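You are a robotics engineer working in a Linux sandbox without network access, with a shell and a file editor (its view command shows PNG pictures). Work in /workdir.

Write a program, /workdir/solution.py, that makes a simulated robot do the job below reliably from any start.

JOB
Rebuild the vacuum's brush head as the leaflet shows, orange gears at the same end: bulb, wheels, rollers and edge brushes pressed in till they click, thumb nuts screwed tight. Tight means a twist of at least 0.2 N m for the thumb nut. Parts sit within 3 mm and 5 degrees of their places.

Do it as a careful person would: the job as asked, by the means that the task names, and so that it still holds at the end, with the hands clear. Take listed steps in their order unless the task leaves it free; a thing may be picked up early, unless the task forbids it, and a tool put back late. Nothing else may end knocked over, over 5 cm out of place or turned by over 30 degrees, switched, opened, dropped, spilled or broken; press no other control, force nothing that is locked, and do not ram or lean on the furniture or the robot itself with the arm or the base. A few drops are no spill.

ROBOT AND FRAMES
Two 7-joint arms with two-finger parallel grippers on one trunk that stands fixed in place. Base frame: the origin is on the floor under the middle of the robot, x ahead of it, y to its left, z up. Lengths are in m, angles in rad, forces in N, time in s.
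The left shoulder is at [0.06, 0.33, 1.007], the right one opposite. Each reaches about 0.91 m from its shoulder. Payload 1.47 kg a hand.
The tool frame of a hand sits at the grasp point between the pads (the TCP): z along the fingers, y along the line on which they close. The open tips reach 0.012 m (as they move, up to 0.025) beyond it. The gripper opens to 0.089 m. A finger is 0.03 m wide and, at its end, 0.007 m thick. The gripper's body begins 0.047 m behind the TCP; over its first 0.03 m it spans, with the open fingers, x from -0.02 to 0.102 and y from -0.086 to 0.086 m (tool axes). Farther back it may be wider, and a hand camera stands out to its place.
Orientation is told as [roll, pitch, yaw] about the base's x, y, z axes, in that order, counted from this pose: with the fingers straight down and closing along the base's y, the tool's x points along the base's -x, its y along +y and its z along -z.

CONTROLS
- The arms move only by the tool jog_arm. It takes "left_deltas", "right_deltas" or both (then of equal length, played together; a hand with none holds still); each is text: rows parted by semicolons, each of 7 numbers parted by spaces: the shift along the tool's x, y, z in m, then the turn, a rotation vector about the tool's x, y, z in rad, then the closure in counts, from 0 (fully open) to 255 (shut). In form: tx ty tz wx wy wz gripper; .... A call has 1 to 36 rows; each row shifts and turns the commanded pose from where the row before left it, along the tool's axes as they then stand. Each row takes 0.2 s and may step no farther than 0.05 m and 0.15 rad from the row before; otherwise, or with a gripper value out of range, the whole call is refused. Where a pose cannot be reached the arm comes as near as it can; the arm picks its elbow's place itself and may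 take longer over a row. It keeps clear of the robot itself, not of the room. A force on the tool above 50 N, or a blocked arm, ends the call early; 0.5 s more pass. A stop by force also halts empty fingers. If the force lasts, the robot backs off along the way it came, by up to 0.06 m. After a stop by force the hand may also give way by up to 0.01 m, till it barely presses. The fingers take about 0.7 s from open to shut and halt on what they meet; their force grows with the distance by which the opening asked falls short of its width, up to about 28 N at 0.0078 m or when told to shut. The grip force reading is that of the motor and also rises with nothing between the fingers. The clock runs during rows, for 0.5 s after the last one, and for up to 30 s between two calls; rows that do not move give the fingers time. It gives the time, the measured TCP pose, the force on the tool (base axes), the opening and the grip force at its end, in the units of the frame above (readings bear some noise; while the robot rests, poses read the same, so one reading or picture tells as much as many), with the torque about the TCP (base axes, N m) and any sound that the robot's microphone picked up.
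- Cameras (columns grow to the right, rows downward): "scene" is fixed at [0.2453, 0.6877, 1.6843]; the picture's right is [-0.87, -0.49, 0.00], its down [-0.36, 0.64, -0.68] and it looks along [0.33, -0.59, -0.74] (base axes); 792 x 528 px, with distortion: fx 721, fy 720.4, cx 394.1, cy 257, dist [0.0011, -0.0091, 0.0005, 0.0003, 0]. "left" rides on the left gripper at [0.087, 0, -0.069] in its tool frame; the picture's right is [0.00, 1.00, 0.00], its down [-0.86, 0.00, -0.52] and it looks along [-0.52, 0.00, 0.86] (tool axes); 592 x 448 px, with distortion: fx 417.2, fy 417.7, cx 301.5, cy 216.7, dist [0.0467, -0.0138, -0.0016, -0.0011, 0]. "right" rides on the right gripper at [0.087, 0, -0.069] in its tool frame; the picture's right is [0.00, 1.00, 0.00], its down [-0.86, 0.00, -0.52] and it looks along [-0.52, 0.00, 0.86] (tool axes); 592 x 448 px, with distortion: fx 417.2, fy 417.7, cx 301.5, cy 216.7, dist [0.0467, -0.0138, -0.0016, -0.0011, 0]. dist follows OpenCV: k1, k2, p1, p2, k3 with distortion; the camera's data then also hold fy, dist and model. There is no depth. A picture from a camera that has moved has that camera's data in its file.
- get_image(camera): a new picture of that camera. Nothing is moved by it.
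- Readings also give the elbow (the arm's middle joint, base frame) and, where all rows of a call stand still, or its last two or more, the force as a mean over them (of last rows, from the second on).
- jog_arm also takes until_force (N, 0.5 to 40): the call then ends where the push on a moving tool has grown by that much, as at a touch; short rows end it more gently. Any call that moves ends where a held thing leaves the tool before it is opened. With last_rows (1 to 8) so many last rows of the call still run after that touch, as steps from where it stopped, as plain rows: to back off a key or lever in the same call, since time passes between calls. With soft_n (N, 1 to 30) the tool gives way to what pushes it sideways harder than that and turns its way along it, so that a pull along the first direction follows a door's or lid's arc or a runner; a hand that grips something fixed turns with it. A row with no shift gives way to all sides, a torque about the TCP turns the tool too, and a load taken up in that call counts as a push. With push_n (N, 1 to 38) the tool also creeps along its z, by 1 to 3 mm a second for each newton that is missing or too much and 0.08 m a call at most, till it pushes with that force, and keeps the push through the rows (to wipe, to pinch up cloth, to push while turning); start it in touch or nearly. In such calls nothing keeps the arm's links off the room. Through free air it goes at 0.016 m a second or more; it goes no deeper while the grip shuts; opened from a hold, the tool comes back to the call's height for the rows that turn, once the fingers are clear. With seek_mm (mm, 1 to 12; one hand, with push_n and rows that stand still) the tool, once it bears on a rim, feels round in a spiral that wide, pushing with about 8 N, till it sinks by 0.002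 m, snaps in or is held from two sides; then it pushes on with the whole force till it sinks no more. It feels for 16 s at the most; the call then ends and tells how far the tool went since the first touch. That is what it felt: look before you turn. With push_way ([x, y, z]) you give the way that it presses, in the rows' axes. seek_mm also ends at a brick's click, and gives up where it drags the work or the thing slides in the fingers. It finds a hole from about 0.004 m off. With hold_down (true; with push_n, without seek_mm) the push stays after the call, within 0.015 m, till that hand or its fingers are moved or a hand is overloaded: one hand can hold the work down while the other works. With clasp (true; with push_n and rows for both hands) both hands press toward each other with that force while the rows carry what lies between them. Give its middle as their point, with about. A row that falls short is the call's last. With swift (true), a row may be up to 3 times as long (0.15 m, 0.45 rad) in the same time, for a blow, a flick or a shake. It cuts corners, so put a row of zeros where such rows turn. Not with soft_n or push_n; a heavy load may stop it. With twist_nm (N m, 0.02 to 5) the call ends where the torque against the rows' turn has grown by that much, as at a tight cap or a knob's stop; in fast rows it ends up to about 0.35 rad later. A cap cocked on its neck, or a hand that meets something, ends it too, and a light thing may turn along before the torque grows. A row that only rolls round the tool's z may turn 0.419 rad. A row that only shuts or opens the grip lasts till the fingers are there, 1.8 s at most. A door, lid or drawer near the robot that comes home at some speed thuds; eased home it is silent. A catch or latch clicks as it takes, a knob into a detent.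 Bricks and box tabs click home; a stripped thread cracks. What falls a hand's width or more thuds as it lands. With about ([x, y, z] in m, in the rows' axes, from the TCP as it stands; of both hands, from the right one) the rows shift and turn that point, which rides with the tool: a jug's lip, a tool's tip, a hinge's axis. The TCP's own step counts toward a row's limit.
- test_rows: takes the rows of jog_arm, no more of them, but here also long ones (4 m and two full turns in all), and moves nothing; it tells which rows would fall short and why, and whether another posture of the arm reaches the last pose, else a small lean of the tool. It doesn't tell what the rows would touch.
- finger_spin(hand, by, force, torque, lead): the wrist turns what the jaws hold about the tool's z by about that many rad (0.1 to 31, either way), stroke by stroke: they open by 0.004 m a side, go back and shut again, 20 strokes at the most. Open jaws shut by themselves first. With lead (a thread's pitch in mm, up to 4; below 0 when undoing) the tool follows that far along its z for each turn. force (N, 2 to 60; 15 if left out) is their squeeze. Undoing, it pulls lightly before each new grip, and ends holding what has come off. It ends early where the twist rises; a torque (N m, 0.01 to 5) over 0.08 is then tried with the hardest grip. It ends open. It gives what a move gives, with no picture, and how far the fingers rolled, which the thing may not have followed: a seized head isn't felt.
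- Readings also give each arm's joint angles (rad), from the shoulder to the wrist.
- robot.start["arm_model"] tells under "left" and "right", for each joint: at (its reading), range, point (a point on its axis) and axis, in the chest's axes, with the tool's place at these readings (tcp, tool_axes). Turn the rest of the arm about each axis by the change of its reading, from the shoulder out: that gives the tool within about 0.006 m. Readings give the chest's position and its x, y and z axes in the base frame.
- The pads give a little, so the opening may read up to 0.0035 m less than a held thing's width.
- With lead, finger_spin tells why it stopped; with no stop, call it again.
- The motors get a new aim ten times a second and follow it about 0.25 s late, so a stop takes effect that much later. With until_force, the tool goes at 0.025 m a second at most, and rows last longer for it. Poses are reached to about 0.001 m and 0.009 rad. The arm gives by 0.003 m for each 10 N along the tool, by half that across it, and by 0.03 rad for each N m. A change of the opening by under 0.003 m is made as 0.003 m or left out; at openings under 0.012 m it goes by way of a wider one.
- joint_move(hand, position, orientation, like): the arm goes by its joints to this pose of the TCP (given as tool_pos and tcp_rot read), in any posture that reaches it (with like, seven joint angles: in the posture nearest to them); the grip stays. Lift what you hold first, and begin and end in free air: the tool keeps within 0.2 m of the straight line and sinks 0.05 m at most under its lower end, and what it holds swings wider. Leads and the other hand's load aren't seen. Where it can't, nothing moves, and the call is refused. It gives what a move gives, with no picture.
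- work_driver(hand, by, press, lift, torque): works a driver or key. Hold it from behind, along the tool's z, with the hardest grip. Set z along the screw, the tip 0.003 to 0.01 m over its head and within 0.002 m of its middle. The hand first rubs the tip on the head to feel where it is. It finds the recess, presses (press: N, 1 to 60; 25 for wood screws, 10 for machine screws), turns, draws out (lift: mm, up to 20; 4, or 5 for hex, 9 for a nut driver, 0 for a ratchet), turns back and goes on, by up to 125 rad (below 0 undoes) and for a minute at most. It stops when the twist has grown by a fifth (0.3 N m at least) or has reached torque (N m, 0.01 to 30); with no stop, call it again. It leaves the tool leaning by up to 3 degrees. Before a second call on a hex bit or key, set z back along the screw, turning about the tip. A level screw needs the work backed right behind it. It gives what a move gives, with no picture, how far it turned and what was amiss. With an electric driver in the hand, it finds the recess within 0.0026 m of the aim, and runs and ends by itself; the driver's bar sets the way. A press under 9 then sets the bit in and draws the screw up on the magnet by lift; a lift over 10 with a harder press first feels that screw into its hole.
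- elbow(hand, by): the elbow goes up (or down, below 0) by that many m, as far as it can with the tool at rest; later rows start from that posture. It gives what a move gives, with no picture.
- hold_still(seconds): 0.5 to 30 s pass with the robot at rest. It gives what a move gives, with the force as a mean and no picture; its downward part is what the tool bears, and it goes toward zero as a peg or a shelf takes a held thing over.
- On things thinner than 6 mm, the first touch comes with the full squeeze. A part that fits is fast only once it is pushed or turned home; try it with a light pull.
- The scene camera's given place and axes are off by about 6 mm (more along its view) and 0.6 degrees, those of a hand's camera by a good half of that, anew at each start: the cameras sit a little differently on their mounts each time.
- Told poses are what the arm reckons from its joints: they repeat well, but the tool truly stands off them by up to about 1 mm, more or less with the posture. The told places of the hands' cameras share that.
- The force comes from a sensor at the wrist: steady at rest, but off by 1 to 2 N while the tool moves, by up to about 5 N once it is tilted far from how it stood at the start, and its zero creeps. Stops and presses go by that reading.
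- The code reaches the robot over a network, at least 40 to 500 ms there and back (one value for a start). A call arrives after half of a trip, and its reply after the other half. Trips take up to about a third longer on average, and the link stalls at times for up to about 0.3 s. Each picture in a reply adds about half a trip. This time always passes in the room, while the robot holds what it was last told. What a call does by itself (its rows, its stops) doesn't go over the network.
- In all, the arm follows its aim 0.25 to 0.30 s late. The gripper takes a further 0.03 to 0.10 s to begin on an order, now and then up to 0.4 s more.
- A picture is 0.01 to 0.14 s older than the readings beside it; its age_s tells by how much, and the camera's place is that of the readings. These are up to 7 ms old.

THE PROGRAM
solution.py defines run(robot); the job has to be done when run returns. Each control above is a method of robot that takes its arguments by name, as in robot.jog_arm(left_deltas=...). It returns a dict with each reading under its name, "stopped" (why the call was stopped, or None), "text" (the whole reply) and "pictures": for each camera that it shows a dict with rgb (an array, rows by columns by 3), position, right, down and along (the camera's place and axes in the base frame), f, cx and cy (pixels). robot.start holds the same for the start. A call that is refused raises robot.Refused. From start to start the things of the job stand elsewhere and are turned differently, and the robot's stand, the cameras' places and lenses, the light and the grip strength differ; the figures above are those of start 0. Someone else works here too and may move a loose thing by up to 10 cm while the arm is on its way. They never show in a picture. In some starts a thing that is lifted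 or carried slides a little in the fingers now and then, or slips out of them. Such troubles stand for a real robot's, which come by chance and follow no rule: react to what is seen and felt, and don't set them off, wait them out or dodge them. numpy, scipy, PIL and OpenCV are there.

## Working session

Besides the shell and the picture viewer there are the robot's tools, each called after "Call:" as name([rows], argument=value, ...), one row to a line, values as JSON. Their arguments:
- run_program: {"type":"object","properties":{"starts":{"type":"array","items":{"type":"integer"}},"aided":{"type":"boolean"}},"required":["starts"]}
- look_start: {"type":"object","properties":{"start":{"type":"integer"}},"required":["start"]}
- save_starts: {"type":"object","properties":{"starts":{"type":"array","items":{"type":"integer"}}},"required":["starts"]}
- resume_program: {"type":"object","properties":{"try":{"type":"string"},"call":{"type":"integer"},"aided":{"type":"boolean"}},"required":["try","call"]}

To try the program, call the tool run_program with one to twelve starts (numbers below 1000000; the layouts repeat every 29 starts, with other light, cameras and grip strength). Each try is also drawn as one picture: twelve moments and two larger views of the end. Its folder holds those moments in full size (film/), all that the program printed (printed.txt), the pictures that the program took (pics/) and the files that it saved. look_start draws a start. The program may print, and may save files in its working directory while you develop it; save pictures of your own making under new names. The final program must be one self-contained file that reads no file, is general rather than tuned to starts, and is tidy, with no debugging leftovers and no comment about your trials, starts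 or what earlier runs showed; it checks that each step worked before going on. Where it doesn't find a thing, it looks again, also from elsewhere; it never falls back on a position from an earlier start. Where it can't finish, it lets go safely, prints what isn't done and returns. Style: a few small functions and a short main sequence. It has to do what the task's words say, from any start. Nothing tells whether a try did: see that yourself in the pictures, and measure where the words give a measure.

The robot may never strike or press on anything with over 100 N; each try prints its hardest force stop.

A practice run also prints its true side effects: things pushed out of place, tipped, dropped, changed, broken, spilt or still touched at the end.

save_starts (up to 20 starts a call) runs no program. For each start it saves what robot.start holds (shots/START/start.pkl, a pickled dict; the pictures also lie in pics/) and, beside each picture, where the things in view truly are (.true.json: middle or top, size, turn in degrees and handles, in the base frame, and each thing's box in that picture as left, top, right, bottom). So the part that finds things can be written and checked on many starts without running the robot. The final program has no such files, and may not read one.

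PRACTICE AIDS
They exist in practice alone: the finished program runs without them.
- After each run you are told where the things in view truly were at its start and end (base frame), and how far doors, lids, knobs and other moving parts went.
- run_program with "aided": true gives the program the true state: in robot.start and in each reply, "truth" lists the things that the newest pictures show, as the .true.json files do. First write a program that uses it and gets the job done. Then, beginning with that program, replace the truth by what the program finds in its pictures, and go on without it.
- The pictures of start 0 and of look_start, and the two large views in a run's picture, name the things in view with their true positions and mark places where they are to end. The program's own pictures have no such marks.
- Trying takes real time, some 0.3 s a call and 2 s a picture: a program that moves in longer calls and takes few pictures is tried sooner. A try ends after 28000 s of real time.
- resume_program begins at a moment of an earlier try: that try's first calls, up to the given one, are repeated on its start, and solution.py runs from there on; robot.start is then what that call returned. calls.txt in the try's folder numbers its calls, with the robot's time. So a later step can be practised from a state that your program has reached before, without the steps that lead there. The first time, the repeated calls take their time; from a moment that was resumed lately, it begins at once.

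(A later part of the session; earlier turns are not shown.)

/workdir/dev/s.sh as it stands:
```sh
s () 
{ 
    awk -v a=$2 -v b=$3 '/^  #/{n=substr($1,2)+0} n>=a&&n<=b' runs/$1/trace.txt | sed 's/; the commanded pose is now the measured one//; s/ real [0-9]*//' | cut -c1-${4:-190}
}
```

```bash
cd /workdir; source dev/s.sh; s 022_start295 700 770 150 | grep -v "pic "; grep -m3 "match drive tray span 0.250" runs/022_start295/trace.txt;  grep -m3 "match sole tray span 0.250" runs/022_start295/trace.txt
```

```text
  #700 t2165 jog_a R  [542.0, 62.4, 112.3] [0.2, 0.8, 85.3] F [0.2, 0.2, 0.2] T [-0.03, 0.05, -0.06] w0.0 f22   
--- state 700 trays
  #701 t2171 jog_a R  [567.3, -63.6, 182.0] [0.1, 0.2, -94.5] F [0.3, 0.3, 0.0] T [-0.05, 0.08, -0.06] w60.0 f0 q3 0.49  
    match shell span 0.012 -> 0.69 [561.3, -66.4, -0.2, 0.0, -0.2, -93.9]
  #703 t2177 jog_a R  [564.2, -67.0, 109.1] [0.0, 0.0, -94.0] F [0.4, 0.3, 0.0] T [-0.04, 0.09, -0.05] w18.0 f0 q3 0.46  
  #704 t2179 jog_a R {'until_force': 5} [564.7, -67.0, 73.7] [0.0, 0.1, -94.0] F [0.3, 0.1, 0.0] T [-0.03, 0.07, -0.05] w18.0 f0 q3 0.44  
  #705 t2180 jog_a R  [564.8, -67.2, 73.6] [0.0, 0.0, -94.0] F [0.0, -0.4, 0.6] T [-0.08, 0.13, -0.09] w10.8 f28 q3 0.44  
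  #706 t2181 jog_a R  [614.8, -78.4, 73.4] [-0.2, 0.0, -89.8] F [-1.1, 0.7, 0.1] T [0.02, -0.02, -0.03] w10.8 f28 q3 0.42  
  #707 t2182 jog_a R  [614.9, -77.6, 73.5] [-0.1, -0.1, -89.9] F [0.6, 0.0, 0.8] T [-0.06, 0.06, -0.06] w18.4 f0 q3 0.42  
  #708 t2184 jog_a R  [614.3, -77.8, 182.9] [-0.3, 0.0, -89.9] F [0.4, 0.0, -0.6] T [-0.01, 0.09, -0.05] w18.4 f0 q3 0.46  
  #709 t2185 jog_a R  [614.8, -77.5, 183.9] [-0.2, 0.0, -89.9] F [0.1, -0.1, 0.1] T [0.01, 0.04, -0.06] w59.6 f0 q3 0.46  
    match shell span 0.012 -> 0.69 [611.3, -78.2, 0.1, -0.1, -0.1, -89.7]
    slide shell [611.3, -78.2, 0.1, -0.1, -0.1, -89.7]
  #711 t2193 jog_a R  [419.6, -420.2, 228.9] [0.0, 0.2, -180.0] F [0.3, 0.2, 0.0] T [-0.03, 0.07, -0.06] w59.6 f0   
  #712 t2195 jog_a L  [513.0, 487.5, 140.9] [-0.2, 0.1, 179.2] F [0.0, -0.4, -0.3] T [0.12, -0.02, -0.02] w60.0 f0   
    match drive tray span 0.012 -> 0.62 [629.1, 362.4, 0.2, -0.0, -0.0, -90.7]
  #714 t2197 jog_a L  [513.4, 487.7, 65.8] [0.0, 0.0, 179.1] F [-0.3, -0.1, 0.4] T [0.08, -0.07, -0.05] w18.8 f0   
  #715 t2200 jog_a L {'until_force': 5} [512.9, 487.6, 35.3] [0.0, 0.0, 179.1] F [-0.5, -0.6, 0.6] T [0.11, -0.08, -0.02] w18.8 f0  row 1 (left hand):
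  #716 t2201 jog_a L  [512.9, 487.5, 145.1] [-0.1, 0.1, 179.1] F [-0.2, -0.3, 0.0] T [0.11, -0.04, -0.03] w18.8 f0   
  #717 t2202 jog_a L  [513.0, 487.4, 145.2] [0.0, 0.0, 179.1] F [0.2, -0.3, -0.1] T [0.11, 0.01, -0.03] w60.0 f0   
    match drive tray span 0.012 -> 0.63 [629.0, 362.2, 0.0, -0.0, -0.0, -90.8]
  #719 t2205 jog_a L  [512.8, 487.5, 140.3] [0.0, 0.0, 179.1] F [-0.1, -0.6, 0.0] T [0.14, -0.04, -0.03] w60.0 f0   
    match drive tray span 0.012 -> 0.62 [629.0, 362.1, 0.2, -0.0, -0.1, -91.0]
  #721 t2207 jog_a L  [513.8, 487.5, 65.7] [-0.1, 0.2, 179.1] F [0.2, -0.3, 0.3] T [0.1, -0.01, -0.04] w18.0 f0   
  #722 t2209 jog_a L {'until_force': 5} [513.5, 487.0, 35.2] [-0.1, 0.1, 179.1] F [0.2, -0.5, 0.0] T [0.12, -0.02, -0.04] w17.6 f0  row 1 (left hand):
  #723 t2211 jog_a L  [513.5, 487.4, 145.5] [-0.1, 0.1, 179.1] F [-0.5, -0.5, -0.3] T [0.13, -0.11, -0.05] w18.0 f0   
  #724 t2212 jog_a L  [513.5, 487.4, 145.1] [-0.1, 0.1, 179.1] F [-0.2, -0.5, 0.1] T [0.14, -0.06, -0.06] w60.0 f0   
    match drive tray span 0.012 -> 0.63 [629.0, 362.7, 0.1, 0.0, -0.0, -90.8]
  #726 t2215 jog_a L  [512.5, 488.2, 139.8] [0.0, 0.0, 179.1] F [0.0, -0.5, -0.2] T [0.13, -0.02, -0.05] w60.0 f0   
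    match drive tray span 0.012 -> 0.63 [629.1, 362.5, 0.0, -0.0, -0.0, -90.7]
  #728 t2217 jog_a L  [513.2, 488.0, 65.8] [0.1, -0.2, 179.3] F [-0.3, -0.5, 0.0] T [0.13, -0.09, -0.03] w18.0 f0   
  #729 t2219 jog_a L {'until_force': 5} [512.5, 487.6, 35.2] [0.1, -0.2, 179.3] F [-0.6, -0.9, 0.5] T [0.14, -0.12, -0.04] w18.0 f0  row 1 (left hand)
  #730 t2220 jog_a L  [512.9, 487.5, 145.5] [0.1, -0.1, 179.3] F [0.4, -0.4, -0.1] T [0.13, 0.04, -0.04] w18.0 f0   
  #731 t2222 jog_a L  [512.8, 487.5, 145.4] [0.1, -0.1, 179.3] F [-0.2, -0.3, -0.2] T [0.11, -0.05, -0.04] w60.4 f0   
    match drive tray span 0.012 -> 0.62 [628.9, 362.3, 0.0, -0.0, -0.1, -90.8]
  #733 t2224 jog_a L  [512.6, 487.2, 140.4] [-0.2, 0.2, 179.3] F [-0.3, -0.4, 0.5] T [0.12, -0.07, -0.04] w60.4 f0   
    match drive tray span 0.012 -> 0.62 [628.9, 362.0, 0.1, -0.0, -0.0, -90.8]
  #735 t2227 jog_a L  [512.7, 487.0, 64.9] [0.1, 0.0, 179.3] F [-0.1, -0.4, -0.1] T [0.11, -0.05, -0.04] w18.4 f0   
  #736 t2229 jog_a L {'until_force': 5} [513.0, 487.2, 35.2] [0.0, 0.0, 179.3] F [-0.6, -0.7, 0.7] T [0.14, -0.1, -0.03] w18.4 f0  row 1 (left hand): 
  #737 t2230 jog_a L  [512.7, 487.0, 145.9] [0.0, 0.0, 179.3] F [-0.5, -0.6, -0.5] T [0.15, -0.1, -0.04] w18.4 f0   
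  #738 t2231 jog_a L  [512.8, 487.1, 144.8] [0.0, 0.0, 179.3] F [-0.3, 0.1, -0.2] T [0.03, -0.07, -0.05] w60.0 f0   
    match drive tray span 0.012 -> 0.63 [628.8, 362.3, 0.0, -0.0, -0.1, -90.9]
  #740 t2234 jog_a L  [512.6, 487.3, 140.6] [0.1, 0.0, 179.3] F [-0.3, -0.3, -0.1] T [0.1, -0.08, -0.04] w60.0 f0   
    match drive tray span 0.012 -> 0.63 [628.8, 362.3, 0.1, -0.0, -0.1, -91.0]
  #742 t2236 jog_a L  [513.5, 487.7, 65.5] [0.1, 0.0, 178.9] F [-0.3, -0.3, 0.1] T [0.11, -0.08, -0.03] w17.6 f0   
  #743 t2238 jog_a L {'until_force': 5} [513.2, 487.9, 35.2] [0.0, 0.0, 178.8] F [0.2, -0.7, 0.5] T [0.14, 0.01, -0.03] w17.6 f0  row 1 (left hand): F
  #744 t2240 jog_a L  [513.1, 487.3, 145.5] [0.0, 0.1, 178.8] F [-0.2, -0.8, -0.3] T [0.17, -0.05, -0.03] w17.6 f0   
  #745 t2241 jog_a L  [513.1, 487.4, 145.2] [0.0, 0.0, 178.8] F [-0.4, -0.5, 0.1] T [0.13, -0.1, -0.04] w59.6 f0   
    match drive tray span 0.012 -> 0.63 [628.7, 362.3, -0.1, 0.0, -0.1, -90.8]
  #747 t2244 jog_a L  [512.4, 488.5, 140.1] [0.1, 0.0, 179.4] F [-0.1, -0.4, 0.0] T [0.12, -0.05, -0.05] w59.6 f0   
    match drive tray span 0.012 -> 0.63 [628.8, 362.2, 0.0, -0.0, -0.1, -90.9]
  #749 t2246 jog_a L  [513.2, 487.5, 65.4] [0.0, 0.2, 179.3] F [-0.3, -0.4, 0.0] T [0.11, -0.08, -0.04] w17.6 f0   
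  #750 t2248 jog_a L {'until_force': 5} [512.2, 487.5, 35.2] [0.0, 0.1, 178.8] F [-0.7, -0.6, 1.5] T [0.1, -0.04, -0.04] w17.6 f0  row 1 (left hand): 
  #751 t2249 jog_a L  [513.7, 487.5, 145.0] [0.0, 0.2, 178.8] F [-0.3, -0.5, 0.3] T [0.13, -0.08, -0.04] w17.6 f0   
  #752 t2250 jog_a L  [513.8, 487.5, 145.3] [0.0, 0.2, 178.8] F [0.1, -0.5, 0.3] T [0.12, -0.01, -0.04] w60.0 f0   
    match drive tray span 0.012 -> 0.62 [628.9, 362.3, 0.2, 0.0, -0.0, -90.8]
  #754 t2254 jog_a L  [513.4, 487.3, 140.1] [-0.4, -0.2, 179.3] F [-0.4, -0.2, 0.0] T [0.09, -0.08, -0.04] w60.0 f0   
    match drive tray span 0.012 -> 0.63 [628.8, 362.2, -0.0, -0.0, -0.0, -90.8]
  #756 t2256 jog_a L  [512.5, 486.9, 65.3] [0.3, -0.1, 179.3] F [-0.3, -0.2, 0.1] T [0.06, -0.08, -0.04] w17.6 f0   
  #757 t2258 jog_a L {'until_force': 5} [512.7, 487.6, 35.4] [0.2, -0.1, 179.3] F [-0.4, -0.6, 0.4] T [0.14, -0.07, -0.04] w17.6 f0  row 1 (left hand)
  #758 t2259 jog_a L  [512.8, 487.1, 145.7] [0.2, 0.0, 179.3] F [-0.3, -0.2, -0.3] T [0.07, -0.07, -0.04] w17.6 f0   
  #759 t2260 jog_a L  [512.8, 487.1, 145.4] [0.2, 0.0, 179.3] F [-0.2, -0.2, -0.2] T [0.09, -0.06, -0.05] w60.0 f0   
    match drive tray span 0.012 -> 0.64 [628.9, 362.3, -0.1, 0.0, -0.1, -90.8]
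Stopped: the drive tray would not slide into place.
  #761 t2262 jog_a L  [512.2, 486.8, 194.6] [0.2, 0.0, 179.3] F [-0.4, -0.2, -0.6] T [0.08, -0.09, -0.04] w60.0 f0   
  #762 t2263 jog_a R  [420.0, -420.4, 227.8] [0.0, 0.2, 180.0] F [0.3, 0.1, 0.1] T [-0.03, 0.07, -0.05] w59.6 f0   
Not done: put the trays back.
    match drive tray span 0.250 -> 0.63 [697.4, 229.3, 0.4, -0.0, 0.0, -89.1]
    match sole tray span 0.250 -> 0.58 [697.9, -418.8, -1.4, -0.0, 0.0, -93.7]
```

```bash
cd /workdir; source dev/s.sh; s 022_start294 375 560 165 | grep -v "pic " | grep -vE "jog_a.*\] w(88|59|60)[0-9.]+ f0 " | head -150
```

```text
  #375 t939 jog_a L {'push_n': 2, 'soft_n': 1} [536.1, 53.7, 89.7] [0.0, 0.2, 89.4] F [-1.3, 0.6, 1.2] T [-0.07, -0.17, -0.01] w2.9 f25 q3 0.48  
    rub lens 0.002 RUBBED 37.7
  #376 t940 jog_a L {'until_force': 4} [536.9, 53.1, 90.1] [0.0, 0.2, 89.4] F [-1.5, 0.3, 1.1] T [-0.07, -0.21, 0.0] w2.9 f26 q3 0.48 row 3 (left hand): FORCE; the c
    lower lens HIGH 38.1
  #377 t946 jog_a L {'push_n': 4} [536.1, 53.6, 89.7] [0.3, 0.4, 89.3] F [-2.5, 1.1, 4.8] T [-0.28, -0.12, -0.06] w2.9 f25 q3 0.48  
  #378 t948 jog_a L {'push_n': 2, 'soft_n': 1} [536.0, 53.5, 89.9] [0.3, 0.2, 89.4] F [-1.4, 0.4, 1.1] T [-0.12, -0.17, 0.0] w2.9 f24 q3 0.48  
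    rub lens 0.003 RUBBED 37.9
  #379 t950 jog_a L {'until_force': 4} [536.4, 53.6, 90.0] [0.3, 0.1, 89.4] F [-1.8, 0.9, 0.9] T [-0.07, -0.24, 0.0] w2.9 f25 q3 0.48 row 3 (left hand): FORCE; the c
    lower lens HIGH 38.0
  #380 t956 jog_a L {'push_n': 4} [535.7, 53.2, 89.1] [0.1, 0.5, 89.3] F [-2.3, -0.7, 3.3] T [-0.21, -0.12, -0.07] w3.1 f25 q3 0.48  
  #381 t958 jog_a L {'push_n': 2, 'soft_n': 1} [535.2, 53.2, 89.2] [-0.1, 0.4, 89.6] F [-1.1, -0.4, 1.3] T [-0.1, -0.19, 0.01] w2.9 f25 q3 0.47  
    rub lens 0.004 RUBBED 37.2
  #382 t959 jog_a L {'until_force': 4} [535.8, 53.1, 89.3] [-0.1, 0.3, 89.5] F [-1.4, -0.2, 1.1] T [-0.04, -0.17, -0.02] w2.9 f25 q3 0.47 row 3 (left hand): FORCE; t
    lower lens HIGH 37.3
  #383 t961 jog_a L  [535.6, 53.6, 119.0] [-0.1, 0.2, 89.6] F [-0.9, 1.0, 0.2] T [-0.13, -0.15, 0.0] w2.9 f25 q3 0.49  
Mishap: the lens would not go into its seat.
  #384 t963 jog_a L  [535.7, 53.4, 149.0] [-0.1, 0.3, 89.5] F [-1.1, 0.3, 0.0] T [-0.03, -0.2, 0.0] w2.9 f25 q3 0.50  
  #385 t964 jog_a L  [535.7, 53.5, 148.6] [-0.1, 0.2, 89.5] F [-1.2, 0.4, 0.0] T [-0.04, -0.2, 0.0] w2.9 f25 q3 0.50  
    slide drive tray [627.2, 361.7, -0.1, -0.1, 0.0, -90.0]
    slide sole tray [676.0, -433.6, 0.8, -0.2, -0.0, -91.2]
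    slide shell [626.0, 53.0, -0.6, -0.1, 0.0, -90.6]
  #386 t966 jog_a L  [536.0, 53.8, 127.6] [0.2, -0.2, 89.6] F [-1.1, 0.3, 0.2] T [-0.03, -0.19, 0.01] w2.9 f25 q3 0.49  
    held lens true [0.1, -1.4, 0.7] yaw 90.0 tilt 3
    match shell span 0.012 -> 0.56 [623.5, 55.2, -1.6, 0.0, 0.1, -90.7]
  #388 t970 jog_a L {'until_force': 6} [532.9, 55.9, 98.2] [0.2, -0.2, 89.5] F [-1.0, 0.5, 0.0] T [-0.05, -0.18, 0.01] w2.9 f25 q3 0.48  
    held lens true [0.2, -1.5, 1.1] yaw 90.0 tilt 3
  #390 t971 jog_a L {'until_force': 6} [533.6, 55.6, 94.8] [0.2, -0.2, 89.5] F [-0.9, 0.7, 0.4] T [-0.09, -0.15, 0.01] w2.9 f24 q3 0.47  
  #391 t973 jog_a L {'until_force': 4} [533.9, 54.8, 89.4] [0.2, -0.1, 89.5] F [-1.3, 0.4, 0.9] T [-0.05, -0.15, -0.01] w2.9 f25 q3 0.47 row 6 (left hand): FORCE; th
    lower lens HIGH 38.8
  #392 t980 jog_a L {'push_n': 4} [534.1, 56.0, 89.0] [0.0, 0.3, 88.9] F [-1.3, 1.2, 4.7] T [-0.22, -0.13, -0.02] w2.9 f24 q3 0.47  
  #393 t981 jog_a L {'push_n': 2, 'soft_n': 1} [533.5, 55.7, 89.4] [-0.4, -0.1, 89.3] F [-0.7, 0.4, 1.2] T [-0.11, -0.18, -0.05] w2.9 f24 q3 0.47  
    rub lens 0.002 RUBBED 38.8
  #394 t982 jog_a L {'until_force': 4} [533.8, 55.6, 89.7] [-0.1, -0.4, 89.3] F [-1.2, 0.5, 0.7] T [-0.06, -0.16, -0.03] w2.9 f25 q3 0.47 row 3 (left hand): FORCE; t
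    lower lens HIGH 39.1
  #395 t989 jog_a L {'push_n': 4} [533.5, 54.5, 80.9] [0.0, -0.3, 89.1] F [-1.4, -2.2, 2.4] T [-0.08, -0.17, -0.2] w3.1 f25 q3 0.46  
  #396 t991 jog_a L {'push_n': 2, 'soft_n': 1} [533.5, 54.6, 80.2] [0.0, -0.4, 89.1] F [-1.1, -0.6, 1.6] T [-0.05, -0.19, -0.2] w3.1 f25 q3 0.46  
    rub lens 0.003 RUBBED 29.6
  #397 t993 jog_a L {'until_force': 4} [533.3, 54.2, 66.3] [0.1, -0.6, 89.2] F [-0.7, 0.2, -2.1] T [0.02, -0.15, -0.13] w3.1 f25 q3 0.45 row 9 (left hand): FORCE; th
    lower lens HIGH 15.7
  #398 t1000 jog_a L {'push_n': 4} [533.3, 53.0, 58.3] [-0.2, -0.8, 88.9] F [-2.7, -0.9, 3.7] T [0.24, -0.12, -0.11] w3.1 f25 q3 0.44  
  #399 t1001 jog_a L {'push_n': 2, 'soft_n': 1} [533.2, 53.2, 58.2] [-0.2, -0.8, 88.9] F [-0.2, -1.6, 0.7] T [0.24, -0.19, -0.12] w3.1 f25 q3 0.44  
    rub lens 0.004 RUBBED 7.6
  #400 t1003 jog_a L {'until_force': 4} [533.0, 53.4, 57.5] [-0.3, -0.8, 88.9] F [-1.3, -0.4, -0.5] T [0.08, -0.22, -0.03] w2.9 f25 q3 0.44 row 2 (left hand): FORCE;
    lower lens HIGH 6.9
  #401 t1005 jog_a L  [532.8, 53.7, 87.8] [0.2, -0.3, 89.3] F [-0.7, 0.2, -5.1] T [0.26, 0.23, -0.03] w4.7 f26 q3 0.47  
    gauge lens slid [-0.5, 0.0, 0.3]
  #402 t1007 jog_a L  [533.3, 56.2, 125.7] [0.0, 0.6, 89.6] F [-0.4, 0.3, -5.7] T [0.09, 0.21, 0.0] w7.5 f28 q3 0.49  
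Mishap: the lens slipped out of the fingers.
  #403 t1008 jog_a L  [533.8, 56.0, 126.2] [-0.1, 0.6, 89.6] F [-0.8, 0.2, 0.1] T [-0.01, -0.16, 0.02] w15.1 f0 q3 0.49  
  #404 t1010 jog_a L  [534.3, 55.9, 157.1] [0.0, 0.6, 89.5] F [-1.1, 0.6, 0.1] T [-0.07, -0.2, 0.01] w15.1 f0 q3 0.50  
  #405 t1011 jog_a L  [534.4, 55.9, 156.8] [0.0, 0.6, 89.5] F [-1.0, 0.6, 0.0] T [-0.07, -0.17, 0.01] w15.1 f0 q3 0.50  
    rummage lens 3 views span 0.120 -> 0.63 [515.9, 49.5, 792.0, -13.8, 20.2, 86.7]
    rummage lens 3 views span 0.012 -> 0.62 [516.7, 50.2, 791.9, -15.8, 22.2, 88.3]
    hunt lens on table [516.7, 50.2, 41.9, -15.8, 22.2, 88.3] true [0.3, -0.2, 2.1] yaw 91.0 tilt 25
    match drive tray span 0.012 -> 0.47 [631.3, 360.4, -0.4, 0.1, -0.0, -91.6]
  #420 t1073 jog_a L  [579.2, 238.0, 65.4] [0.0, 0.2, 178.7] F [-1.1, 0.2, 0.3] T [-0.02, -0.18, 0.02] w17.9 f0   
  #421 t1075 jog_a L {'until_force': 5} [579.3, 238.2, 30.8] [-0.1, 0.2, 178.7] F [-0.7, 0.5, -0.2] T [-0.06, -0.15, 0.02] w17.9 f0   
  #422 t1076 jog_a L  [578.6, 238.1, 30.4] [0.0, 0.2, 178.6] F [-1.7, -0.3, 0.3] T [-0.07, 0.02, 0.25] w3.1 f25   
  #423 t1078 jog_a L  [580.1, 247.2, 31.7] [2.3, 0.3, 179.1] F [1.2, -36.2, -0.4] T [-0.73, -0.22, 0.72] w3.1 f25   
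  #424 t1080 jog_a L  [580.1, 247.2, 30.2] [2.4, 0.3, 179.9] F [-1.0, 0.1, -0.1] T [0.01, -0.19, 0.02] w17.9 f0   
  #425 t1082 jog_a L  [581.7, 272.1, 140.2] [-0.2, 0.1, 179.8] F [-0.6, 0.4, 0.0] T [-0.04, -0.11, 0.02] w17.9 f0   
  #426 t1083 jog_a L  [579.9, 246.8, 141.2] [2.4, 0.2, 179.3] F [-1.1, 0.5, -0.2] T [-0.06, -0.18, 0.02] w17.9 f0   
    match drive tray span 0.012 -> 0.46 [632.5, 370.2, 0.1, -0.0, -0.0, -91.5]
    match drive tray span 0.012 -> 0.49 [631.4, 372.5, 0.1, 0.0, -0.0, -90.2]
  #431 t1092 jog_a L  [581.4, 248.8, 65.5] [0.2, -0.2, 179.6] F [-1.0, 0.1, -0.1] T [0.02, -0.17, 0.02] w18.5 f0   
  #432 t1094 jog_a L {'until_force': 5} [581.6, 249.1, 31.0] [0.2, -0.2, 179.6] F [-1.2, 0.4, -0.3] T [-0.02, -0.21, 0.02] w18.5 f0   
  #433 t1095 jog_a L  [581.0, 246.2, 30.5] [0.4, -0.2, 179.7] F [-0.5, -3.7, -0.1] T [-0.07, -0.18, 0.16] w3.1 f25   
  #434 t1096 jog_a L  [581.7, 247.2, 32.5] [2.1, 0.3, 179.2] F [2.1, -38.4, -2.6] T [-0.84, -0.24, 0.69] w3.1 f26   
  #435 t1098 jog_a L  [581.3, 246.9, 31.6] [2.2, 0.3, 179.8] F [-1.5, 0.5, -0.3] T [-0.06, -0.25, 0.03] w17.9 f0   
  #436 t1100 jog_a L  [581.6, 274.8, 140.8] [0.0, 0.1, -179.7] F [-1.1, 0.2, -0.3] T [0.0, -0.2, 0.02] w17.9 f0   
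  #437 t1101 jog_a L  [581.5, 246.9, 142.6] [1.8, 0.3, 179.1] F [-1.0, 0.4, 0.0] T [-0.05, -0.19, 0.02] w17.9 f0   
    match drive tray span 0.012 -> 0.45 [631.9, 372.0, 0.7, -0.0, -0.0, -90.2]
    match drive tray span 0.012 -> 0.46 [631.9, 371.8, 0.3, -0.0, -0.1, -90.3]
  #442 t1110 jog_a L  [581.6, 248.2, 65.2] [0.0, 0.0, 179.6] F [-1.0, 0.1, -0.2] T [0.01, -0.18, 0.02] w17.9 f0   
  #443 t1112 jog_a L {'until_force': 5} [582.4, 249.0, 30.5] [0.0, 0.0, 179.6] F [-1.1, 0.2, -0.1] T [-0.02, -0.2, 0.02] w17.9 f0   
  #444 t1114 jog_a L  [582.5, 245.8, 30.0] [0.1, 0.1, 179.7] F [-1.1, -3.2, -0.2] T [-0.07, -0.3, 0.15] w3.1 f25   
  #445 t1115 jog_a L  [583.0, 247.3, 34.4] [2.1, 0.4, 179.2] F [5.5, -38.2, -2.5] T [-0.81, -0.26, 0.69] w3.1 f26   
  #446 t1117 jog_a L  [582.5, 246.9, 32.9] [2.2, 0.5, 179.8] F [-1.4, 0.0, -0.6] T [0.02, -0.24, 0.02] w17.9 f0   
  #447 t1119 jog_a L  [582.2, 275.3, 140.9] [0.0, -0.2, -179.7] F [-1.4, 0.2, -0.2] T [-0.01, -0.23, 0.01] w17.9 f0   
  #448 t1120 jog_a L  [582.7, 246.5, 143.3] [1.9, 0.5, 179.1] F [-1.4, 0.1, -0.3] T [0.0, -0.24, 0.02] w17.9 f0   
    match drive tray span 0.012 -> 0.47 [632.5, 370.6, 0.4, -0.0, 0.0, -90.8]
    match drive tray span 0.012 -> 0.48 [631.3, 371.4, 0.1, 0.0, -0.0, -90.6]
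  #453 t1128 jog_a L  [580.4, 248.6, 65.6] [-0.2, -0.2, 179.2] F [-1.4, 0.4, -0.2] T [-0.02, -0.24, 0.03] w17.9 f0   
  #454 t1130 jog_a L {'until_force': 5} [581.0, 248.9, 30.1] [-0.2, -0.2, 179.1] F [-1.3, 0.1, -0.1] T [0.02, -0.22, 0.02] w17.9 f0   
  #455 t1132 jog_a L  [580.6, 245.9, 30.2] [0.2, 0.1, 179.6] F [-1.3, -3.3, -0.2] T [-0.11, -0.21, 0.21] w3.1 f26   
  #456 t1133 jog_a L  [581.6, 247.1, 32.8] [1.9, 0.2, 178.9] F [1.7, -37.6, -2.8] T [-0.81, -0.21, 0.79] w3.1 f26   
  #457 t1135 jog_a L  [580.8, 246.7, 31.1] [1.9, 0.2, 179.7] F [-1.4, 0.0, -0.3] T [0.03, -0.25, 0.02] w17.9 f0   
  #458 t1137 jog_a L  [581.7, 275.0, 141.9] [-0.3, -0.1, 179.7] F [-1.2, 0.1, -0.3] T [0.02, -0.2, 0.02] w17.9 f0   
  #459 t1138 jog_a L  [581.6, 246.6, 141.3] [1.9, 0.3, 179.3] F [-1.2, -0.3, -0.4] T [0.07, -0.21, 0.02] w17.9 f0   
    match drive tray span 0.012 -> 0.46 [632.0, 371.4, 0.3, -0.0, -0.0, -90.5]
    match drive tray span 0.012 -> 0.47 [632.2, 371.2, 0.5, -0.1, -0.1, -90.6]
  #464 t1147 jog_a L  [582.4, 247.8, 65.3] [0.0, 0.1, 179.4] F [-1.3, 0.1, -0.1] T [0.0, -0.23, 0.02] w17.9 f0   
  #465 t1149 jog_a L {'until_force': 5} [582.1, 248.7, 30.1] [0.0, 0.1, 179.4] F [-1.7, 0.1, -0.5] T [0.01, -0.28, 0.02] w17.9 f0   
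  #466 t1150 jog_a L  [582.0, 245.9, 30.2] [0.2, 0.2, 179.6] F [-1.0, -4.0, -0.7] T [-0.07, -0.26, 0.25] w3.1 f26   
  #467 t1151 jog_a L  [582.8, 247.2, 33.3] [2.1, 0.4, 178.9] F [4.8, -37.7, -3.4] T [-0.86, -0.24, 0.81] w3.1 f26   
  #468 t1154 jog_a L  [582.7, 255.4, 32.5] [1.8, 0.5, 179.0] F [3.6, -28.0, -3.0] T [-0.56, -0.45, 0.49] w20.0 f14   
  #469 t1155 jog_a L  [582.1, 275.4, 135.4] [-0.3, -0.1, 179.7] F [-1.4, -0.1, -0.3] T [0.04, -0.24, 0.01] w18.5 f0  row 3 (left hand): the held thing left the tool;
Mishap: the left arm was stopped on its way: stopped in row 3 (left hand): the held thing left the tool.
    match drive tray span 0.012 -> 0.49 [631.7, 368.5, 0.2, -0.0, -0.0, -90.5]
  #472 t1160 jog_a L  [581.7, 245.5, 65.9] [0.0, 0.1, 179.4] F [-1.3, 0.2, -0.2] T [-0.01, -0.22, 0.02] w17.9 f0   
  #473 t1163 jog_a L {'until_force': 5} [581.3, 245.5, 30.4] [0.0, 0.1, 179.4] F [-1.0, 0.1, 0.0] T [0.01, -0.19, 0.02] w17.9 f0   
  #474 t1164 jog_a L  [580.4, 245.4, 30.5] [0.0, 0.1, 179.6] F [-2.5, -0.6, 0.8] T [-0.03, -0.09, 0.12] w3.1 f26   
  #475 t1165 jog_a L  [581.7, 247.0, 32.2] [2.0, 0.4, 179.2] F [2.8, -35.4, -0.2] T [-0.76, -0.2, 0.7] w3.1 f26   
  #476 t1167 jog_a L  [581.9, 248.4, 32.1] [2.1, 0.4, 179.2] F [-1.2, 0.3, -0.3] T [-0.02, -0.22, 0.02] w17.9 f0   
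  #477 t1169 jog_a L  [582.0, 272.7, 140.1] [-0.1, -0.3, -179.9] F [-1.4, 0.3, -0.2] T [-0.02, -0.25, 0.02] w17.9 f0   
  #478 t1170 jog_a L  [581.6, 247.6, 142.6] [2.1, 0.5, 179.1] F [-1.4, 0.1, -0.4] T [0.0, -0.24, 0.02] w17.9 f0   
    match drive tray span 0.012 -> 0.45 [631.2, 371.7, 0.1, 0.0, -0.1, -90.7]
    match drive tray span 0.012 -> 0.49 [631.7, 372.7, 0.4, -0.0, -0.0, -90.3]
  #483 t1178 jog_a L  [582.3, 249.7, 65.3] [0.0, 0.0, 179.7] F [-1.4, 0.2, 0.1] T [-0.01, -0.24, 0.02] w17.9 f0   
  #484 t1180 jog_a L {'until_force': 5} [582.1, 249.6, 30.6] [0.0, 0.0, 179.7] F [-1.4, 0.4, -0.2] T [-0.04, -0.24, 0.02] w17.9 f0   
  #485 t1182 jog_a L  [581.8, 245.9, 30.5] [0.2, 0.1, 179.7] F [-0.7, -4.4, -0.2] T [-0.1, -0.28, 0.17] w3.1 f25   
  #486 t1183 jog_a L  [582.4, 247.2, 32.9] [1.9, 0.3, 179.1] F [4.7, -39.2, -2.7] T [-0.78, -0.2, 0.7] w3.1 f25   
  #487 t1185 jog_a L  [582.0, 246.8, 31.9] [2.1, 0.4, 179.7] F [-1.5, -0.1, -0.5] T [0.04, -0.26, 0.02] w17.9 f0   
  #488 t1187 jog_a L  [582.0, 275.9, 141.3] [-0.1, 0.2, -179.8] F [-0.8, 0.3, -0.4] T [-0.02, -0.16, 0.02] w17.9 f0   
  #489 t1188 jog_a L  [581.7, 246.9, 142.4] [1.7, 0.1, 179.3] F [-1.6, -0.1, -0.8] T [0.03, -0.26, 0.02] w17.9 f0   
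    match drive tray span 0.012 -> 0.46 [632.2, 371.5, 0.4, -0.0, -0.1, -90.4]
    match drive tray span 0.012 -> 0.46 [632.3, 371.5, 0.2, -0.0, -0.0, -90.5]
  #494 t1196 jog_a L  [581.9, 248.3, 64.9] [-0.1, -0.3, 179.5] F [-1.6, 0.4, -0.2] T [-0.03, -0.26, 0.02] w18.5 f0   
  #495 t1198 jog_a L {'until_force': 5} [582.4, 248.4, 30.0] [-0.1, -0.3, 179.5] F [-1.2, 0.1, -0.2] T [0.01, -0.21, 0.02] w18.5 f0   
  #496 t1200 jog_a L  [582.1, 245.8, 30.2] [0.0, 0.1, 179.6] F [-2.0, -3.4, -0.4] T [-0.03, -0.34, 0.18] w3.1 f25   
  #497 t1201 jog_a L  [582.7, 247.3, 33.7] [2.2, 0.4, 179.2] F [5.2, -37.7, -2.7] T [-0.74, -0.24, 0.7] w3.1 f25   
  #498 t1203 jog_a L  [582.2, 246.8, 32.0] [2.1, 0.5, 179.7] F [-1.2, 0.3, -0.4] T [-0.02, -0.22, 0.01] w17.9 f0   
  #499 t1205 jog_a L  [582.4, 275.0, 140.7] [0.1, -0.1, 179.7] F [-1.3, -0.3, -0.4] T [0.07, -0.22, 0.01] w17.9 f0   
  #500 t1206 jog_a L  [582.1, 246.8, 143.3] [1.9, 0.5, 179.4] F [-1.6, -0.1, -0.4] T [0.04, -0.28, 0.02] w17.9 f0   
    match drive tray span 0.012 -> 0.46 [633.6, 370.7, 0.3, -0.0, 0.0, -91.0]
    match drive tray span 0.012 -> 0.46 [633.5, 370.7, 0.8, -0.0, 0.0, -91.0]
  #505 t1215 jog_a L  [583.0, 248.2, 65.0] [0.0, -0.1, 178.9] F [-1.5, -0.4, -0.4] T [0.09, -0.27, 0.01] w17.7 f0   
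  #506 t1218 jog_a L {'until_force': 5} [582.4, 247.9, 30.3] [0.0, -0.1, 178.9] F [-1.2, -0.2, -0.9] T [0.05, -0.21, 0.02] w17.7 f0   
  #507 t1219 jog_a L  [582.2, 245.6, 30.6] [0.2, -0.1, 179.4] F [-1.0, -3.9, -0.4] T [0.01, -0.16, 0.35] w3.1 f25   
  #508 t1220 jog_a L  [582.8, 247.3, 33.8] [2.1, 0.6, 179.1] F [4.8, -37.8, -3.3] T [-0.75, -0.28, 0.79] w3.1 f25   
  #509 t1222 jog_a L  [581.8, 246.7, 32.0] [2.1, 0.6, 179.7] F [-1.4, -0.1, -0.6] T [0.03, -0.24, 0.02] w17.9 f0   
  #510 t1224 jog_a L  [582.3, 273.8, 140.6] [-0.3, 0.1, 179.7] F [-1.5, 0.0, -0.9] T [0.01, -0.26, 0.02] w17.9 f0   
  #511 t1225 jog_a L  [581.8, 247.3, 140.9] [1.7, 0.7, 179.9] F [-1.3, 0.6, -0.3] T [-0.04, -0.22, 0.02] w17.9 f0   
    match drive tray span 0.012 -> 0.46 [633.0, 371.5, 0.4, -0.0, -0.1, -90.5]
    match drive tray span 0.012 -> 0.45 [633.1, 371.5, 0.4, -0.0, -0.0, -90.5]
  #516 t1234 jog_a L  [582.4, 249.0, 65.9] [0.1, 0.2, 179.3] F [-1.6, -0.2, -0.4] T [0.06, -0.27, 0.02] w18.5 f0   
  #517 t1236 jog_a L {'until_force': 5} [582.7, 247.9, 30.1] [-0.2, -0.1, 179.7] F [-1.8, -0.2, -0.5] T [0.06, -0.29, 0.02] w18.5 f0   
  #518 t1237 jog_a L  [582.4, 246.2, 30.0] [0.1, 0.0, 179.7] F [-1.0, -3.6, -0.5] T [0.0, -0.17, 0.1] w2.9 f25   
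  #519 t1238 jog_a L  [582.8, 247.2, 33.6] [2.2, 0.3, 179.0] F [2.6, -37.4, -3.2] T [-0.79, -0.33, 0.8] w3.1 f26   
  #520 t1241 jog_a L  [582.0, 246.8, 31.7] [2.1, 0.4, 179.7] F [-1.8, 0.1, -0.3] T [0.01, -0.29, 0.03] w17.9 f0   
  #521 t1243 jog_a L  [582.9, 274.2, 141.2] [-0.1, 0.2, 179.7] F [-1.6, -0.2, -0.5] T [0.06, -0.27, 0.01] w17.9 f0   
  #522 t1244 jog_a L  [581.9, 246.6, 141.0] [2.0, -0.1, 179.7] F [-2.1, -0.5, -0.9] T [0.1, -0.32, 0.03] w17.9 f0   
    match drive tray span 0.012 -> 0.47 [632.9, 371.2, 0.3, -0.0, -0.1, -90.7]
    match drive tray span 0.012 -> 0.47 [632.8, 371.3, 0.4, -0.0, -0.0, -90.6]
  #527 t1252 jog_a L  [582.4, 248.6, 65.6] [0.1, 0.0, 179.6] F [-1.8, 0.1, -0.8] T [0.02, -0.29, 0.02] w18.5 f0   
  #528 t1254 jog_a L {'until_force': 5} [582.1, 248.4, 29.8] [0.1, 0.0, 179.6] F [-1.7, 0.0, -0.2] T [0.02, -0.28, 0.02] w18.5 f0   
  #529 t1256 jog_a L  [582.2, 246.0, 30.0] [0.2, 0.1, 179.7] F [-1.2, -3.9, -0.3] T [0.03, -0.24, 0.13] w3.1 f26   
  #530 t1257 jog_a L  [582.9, 247.2, 33.8] [2.2, 0.5, 178.9] F [4.6, -37.8, -2.9] T [-0.78, -0.27, 0.8] w3.1 f26   
  #531 t1259 jog_a L  [582.8, 255.6, 32.8] [1.3, 0.6, 179.1] F [3.2, -29.6, -3.2] T [-0.54, -0.41, 0.5] w20.3 f15   
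  #532 t1261 jog_a L  [583.2, 275.5, 141.1] [-0.5, 0.0, -180.0] F [-1.8, -0.4, -0.6] T [0.08, -0.29, 0.01] w17.9 f0   
```

```bash
cd /workdir; python3 dev/lg.py 3 1.05 022_start295:713,4,0 022_start294:427 | true; python3 dev/lg.py 3 1.05 022_start295:713,4,0 022_start292:4; ls shots | wc -l; ls shots | tr '\n' ' '
```

```text
40
0 1 10 11 12 13 14 15 16 17 18 19 2 20 201 202 203 204 205 206 207 208 21 22 23 24 25 26 27 28 29 3 30 31 4 5 6 7 8 9 
```

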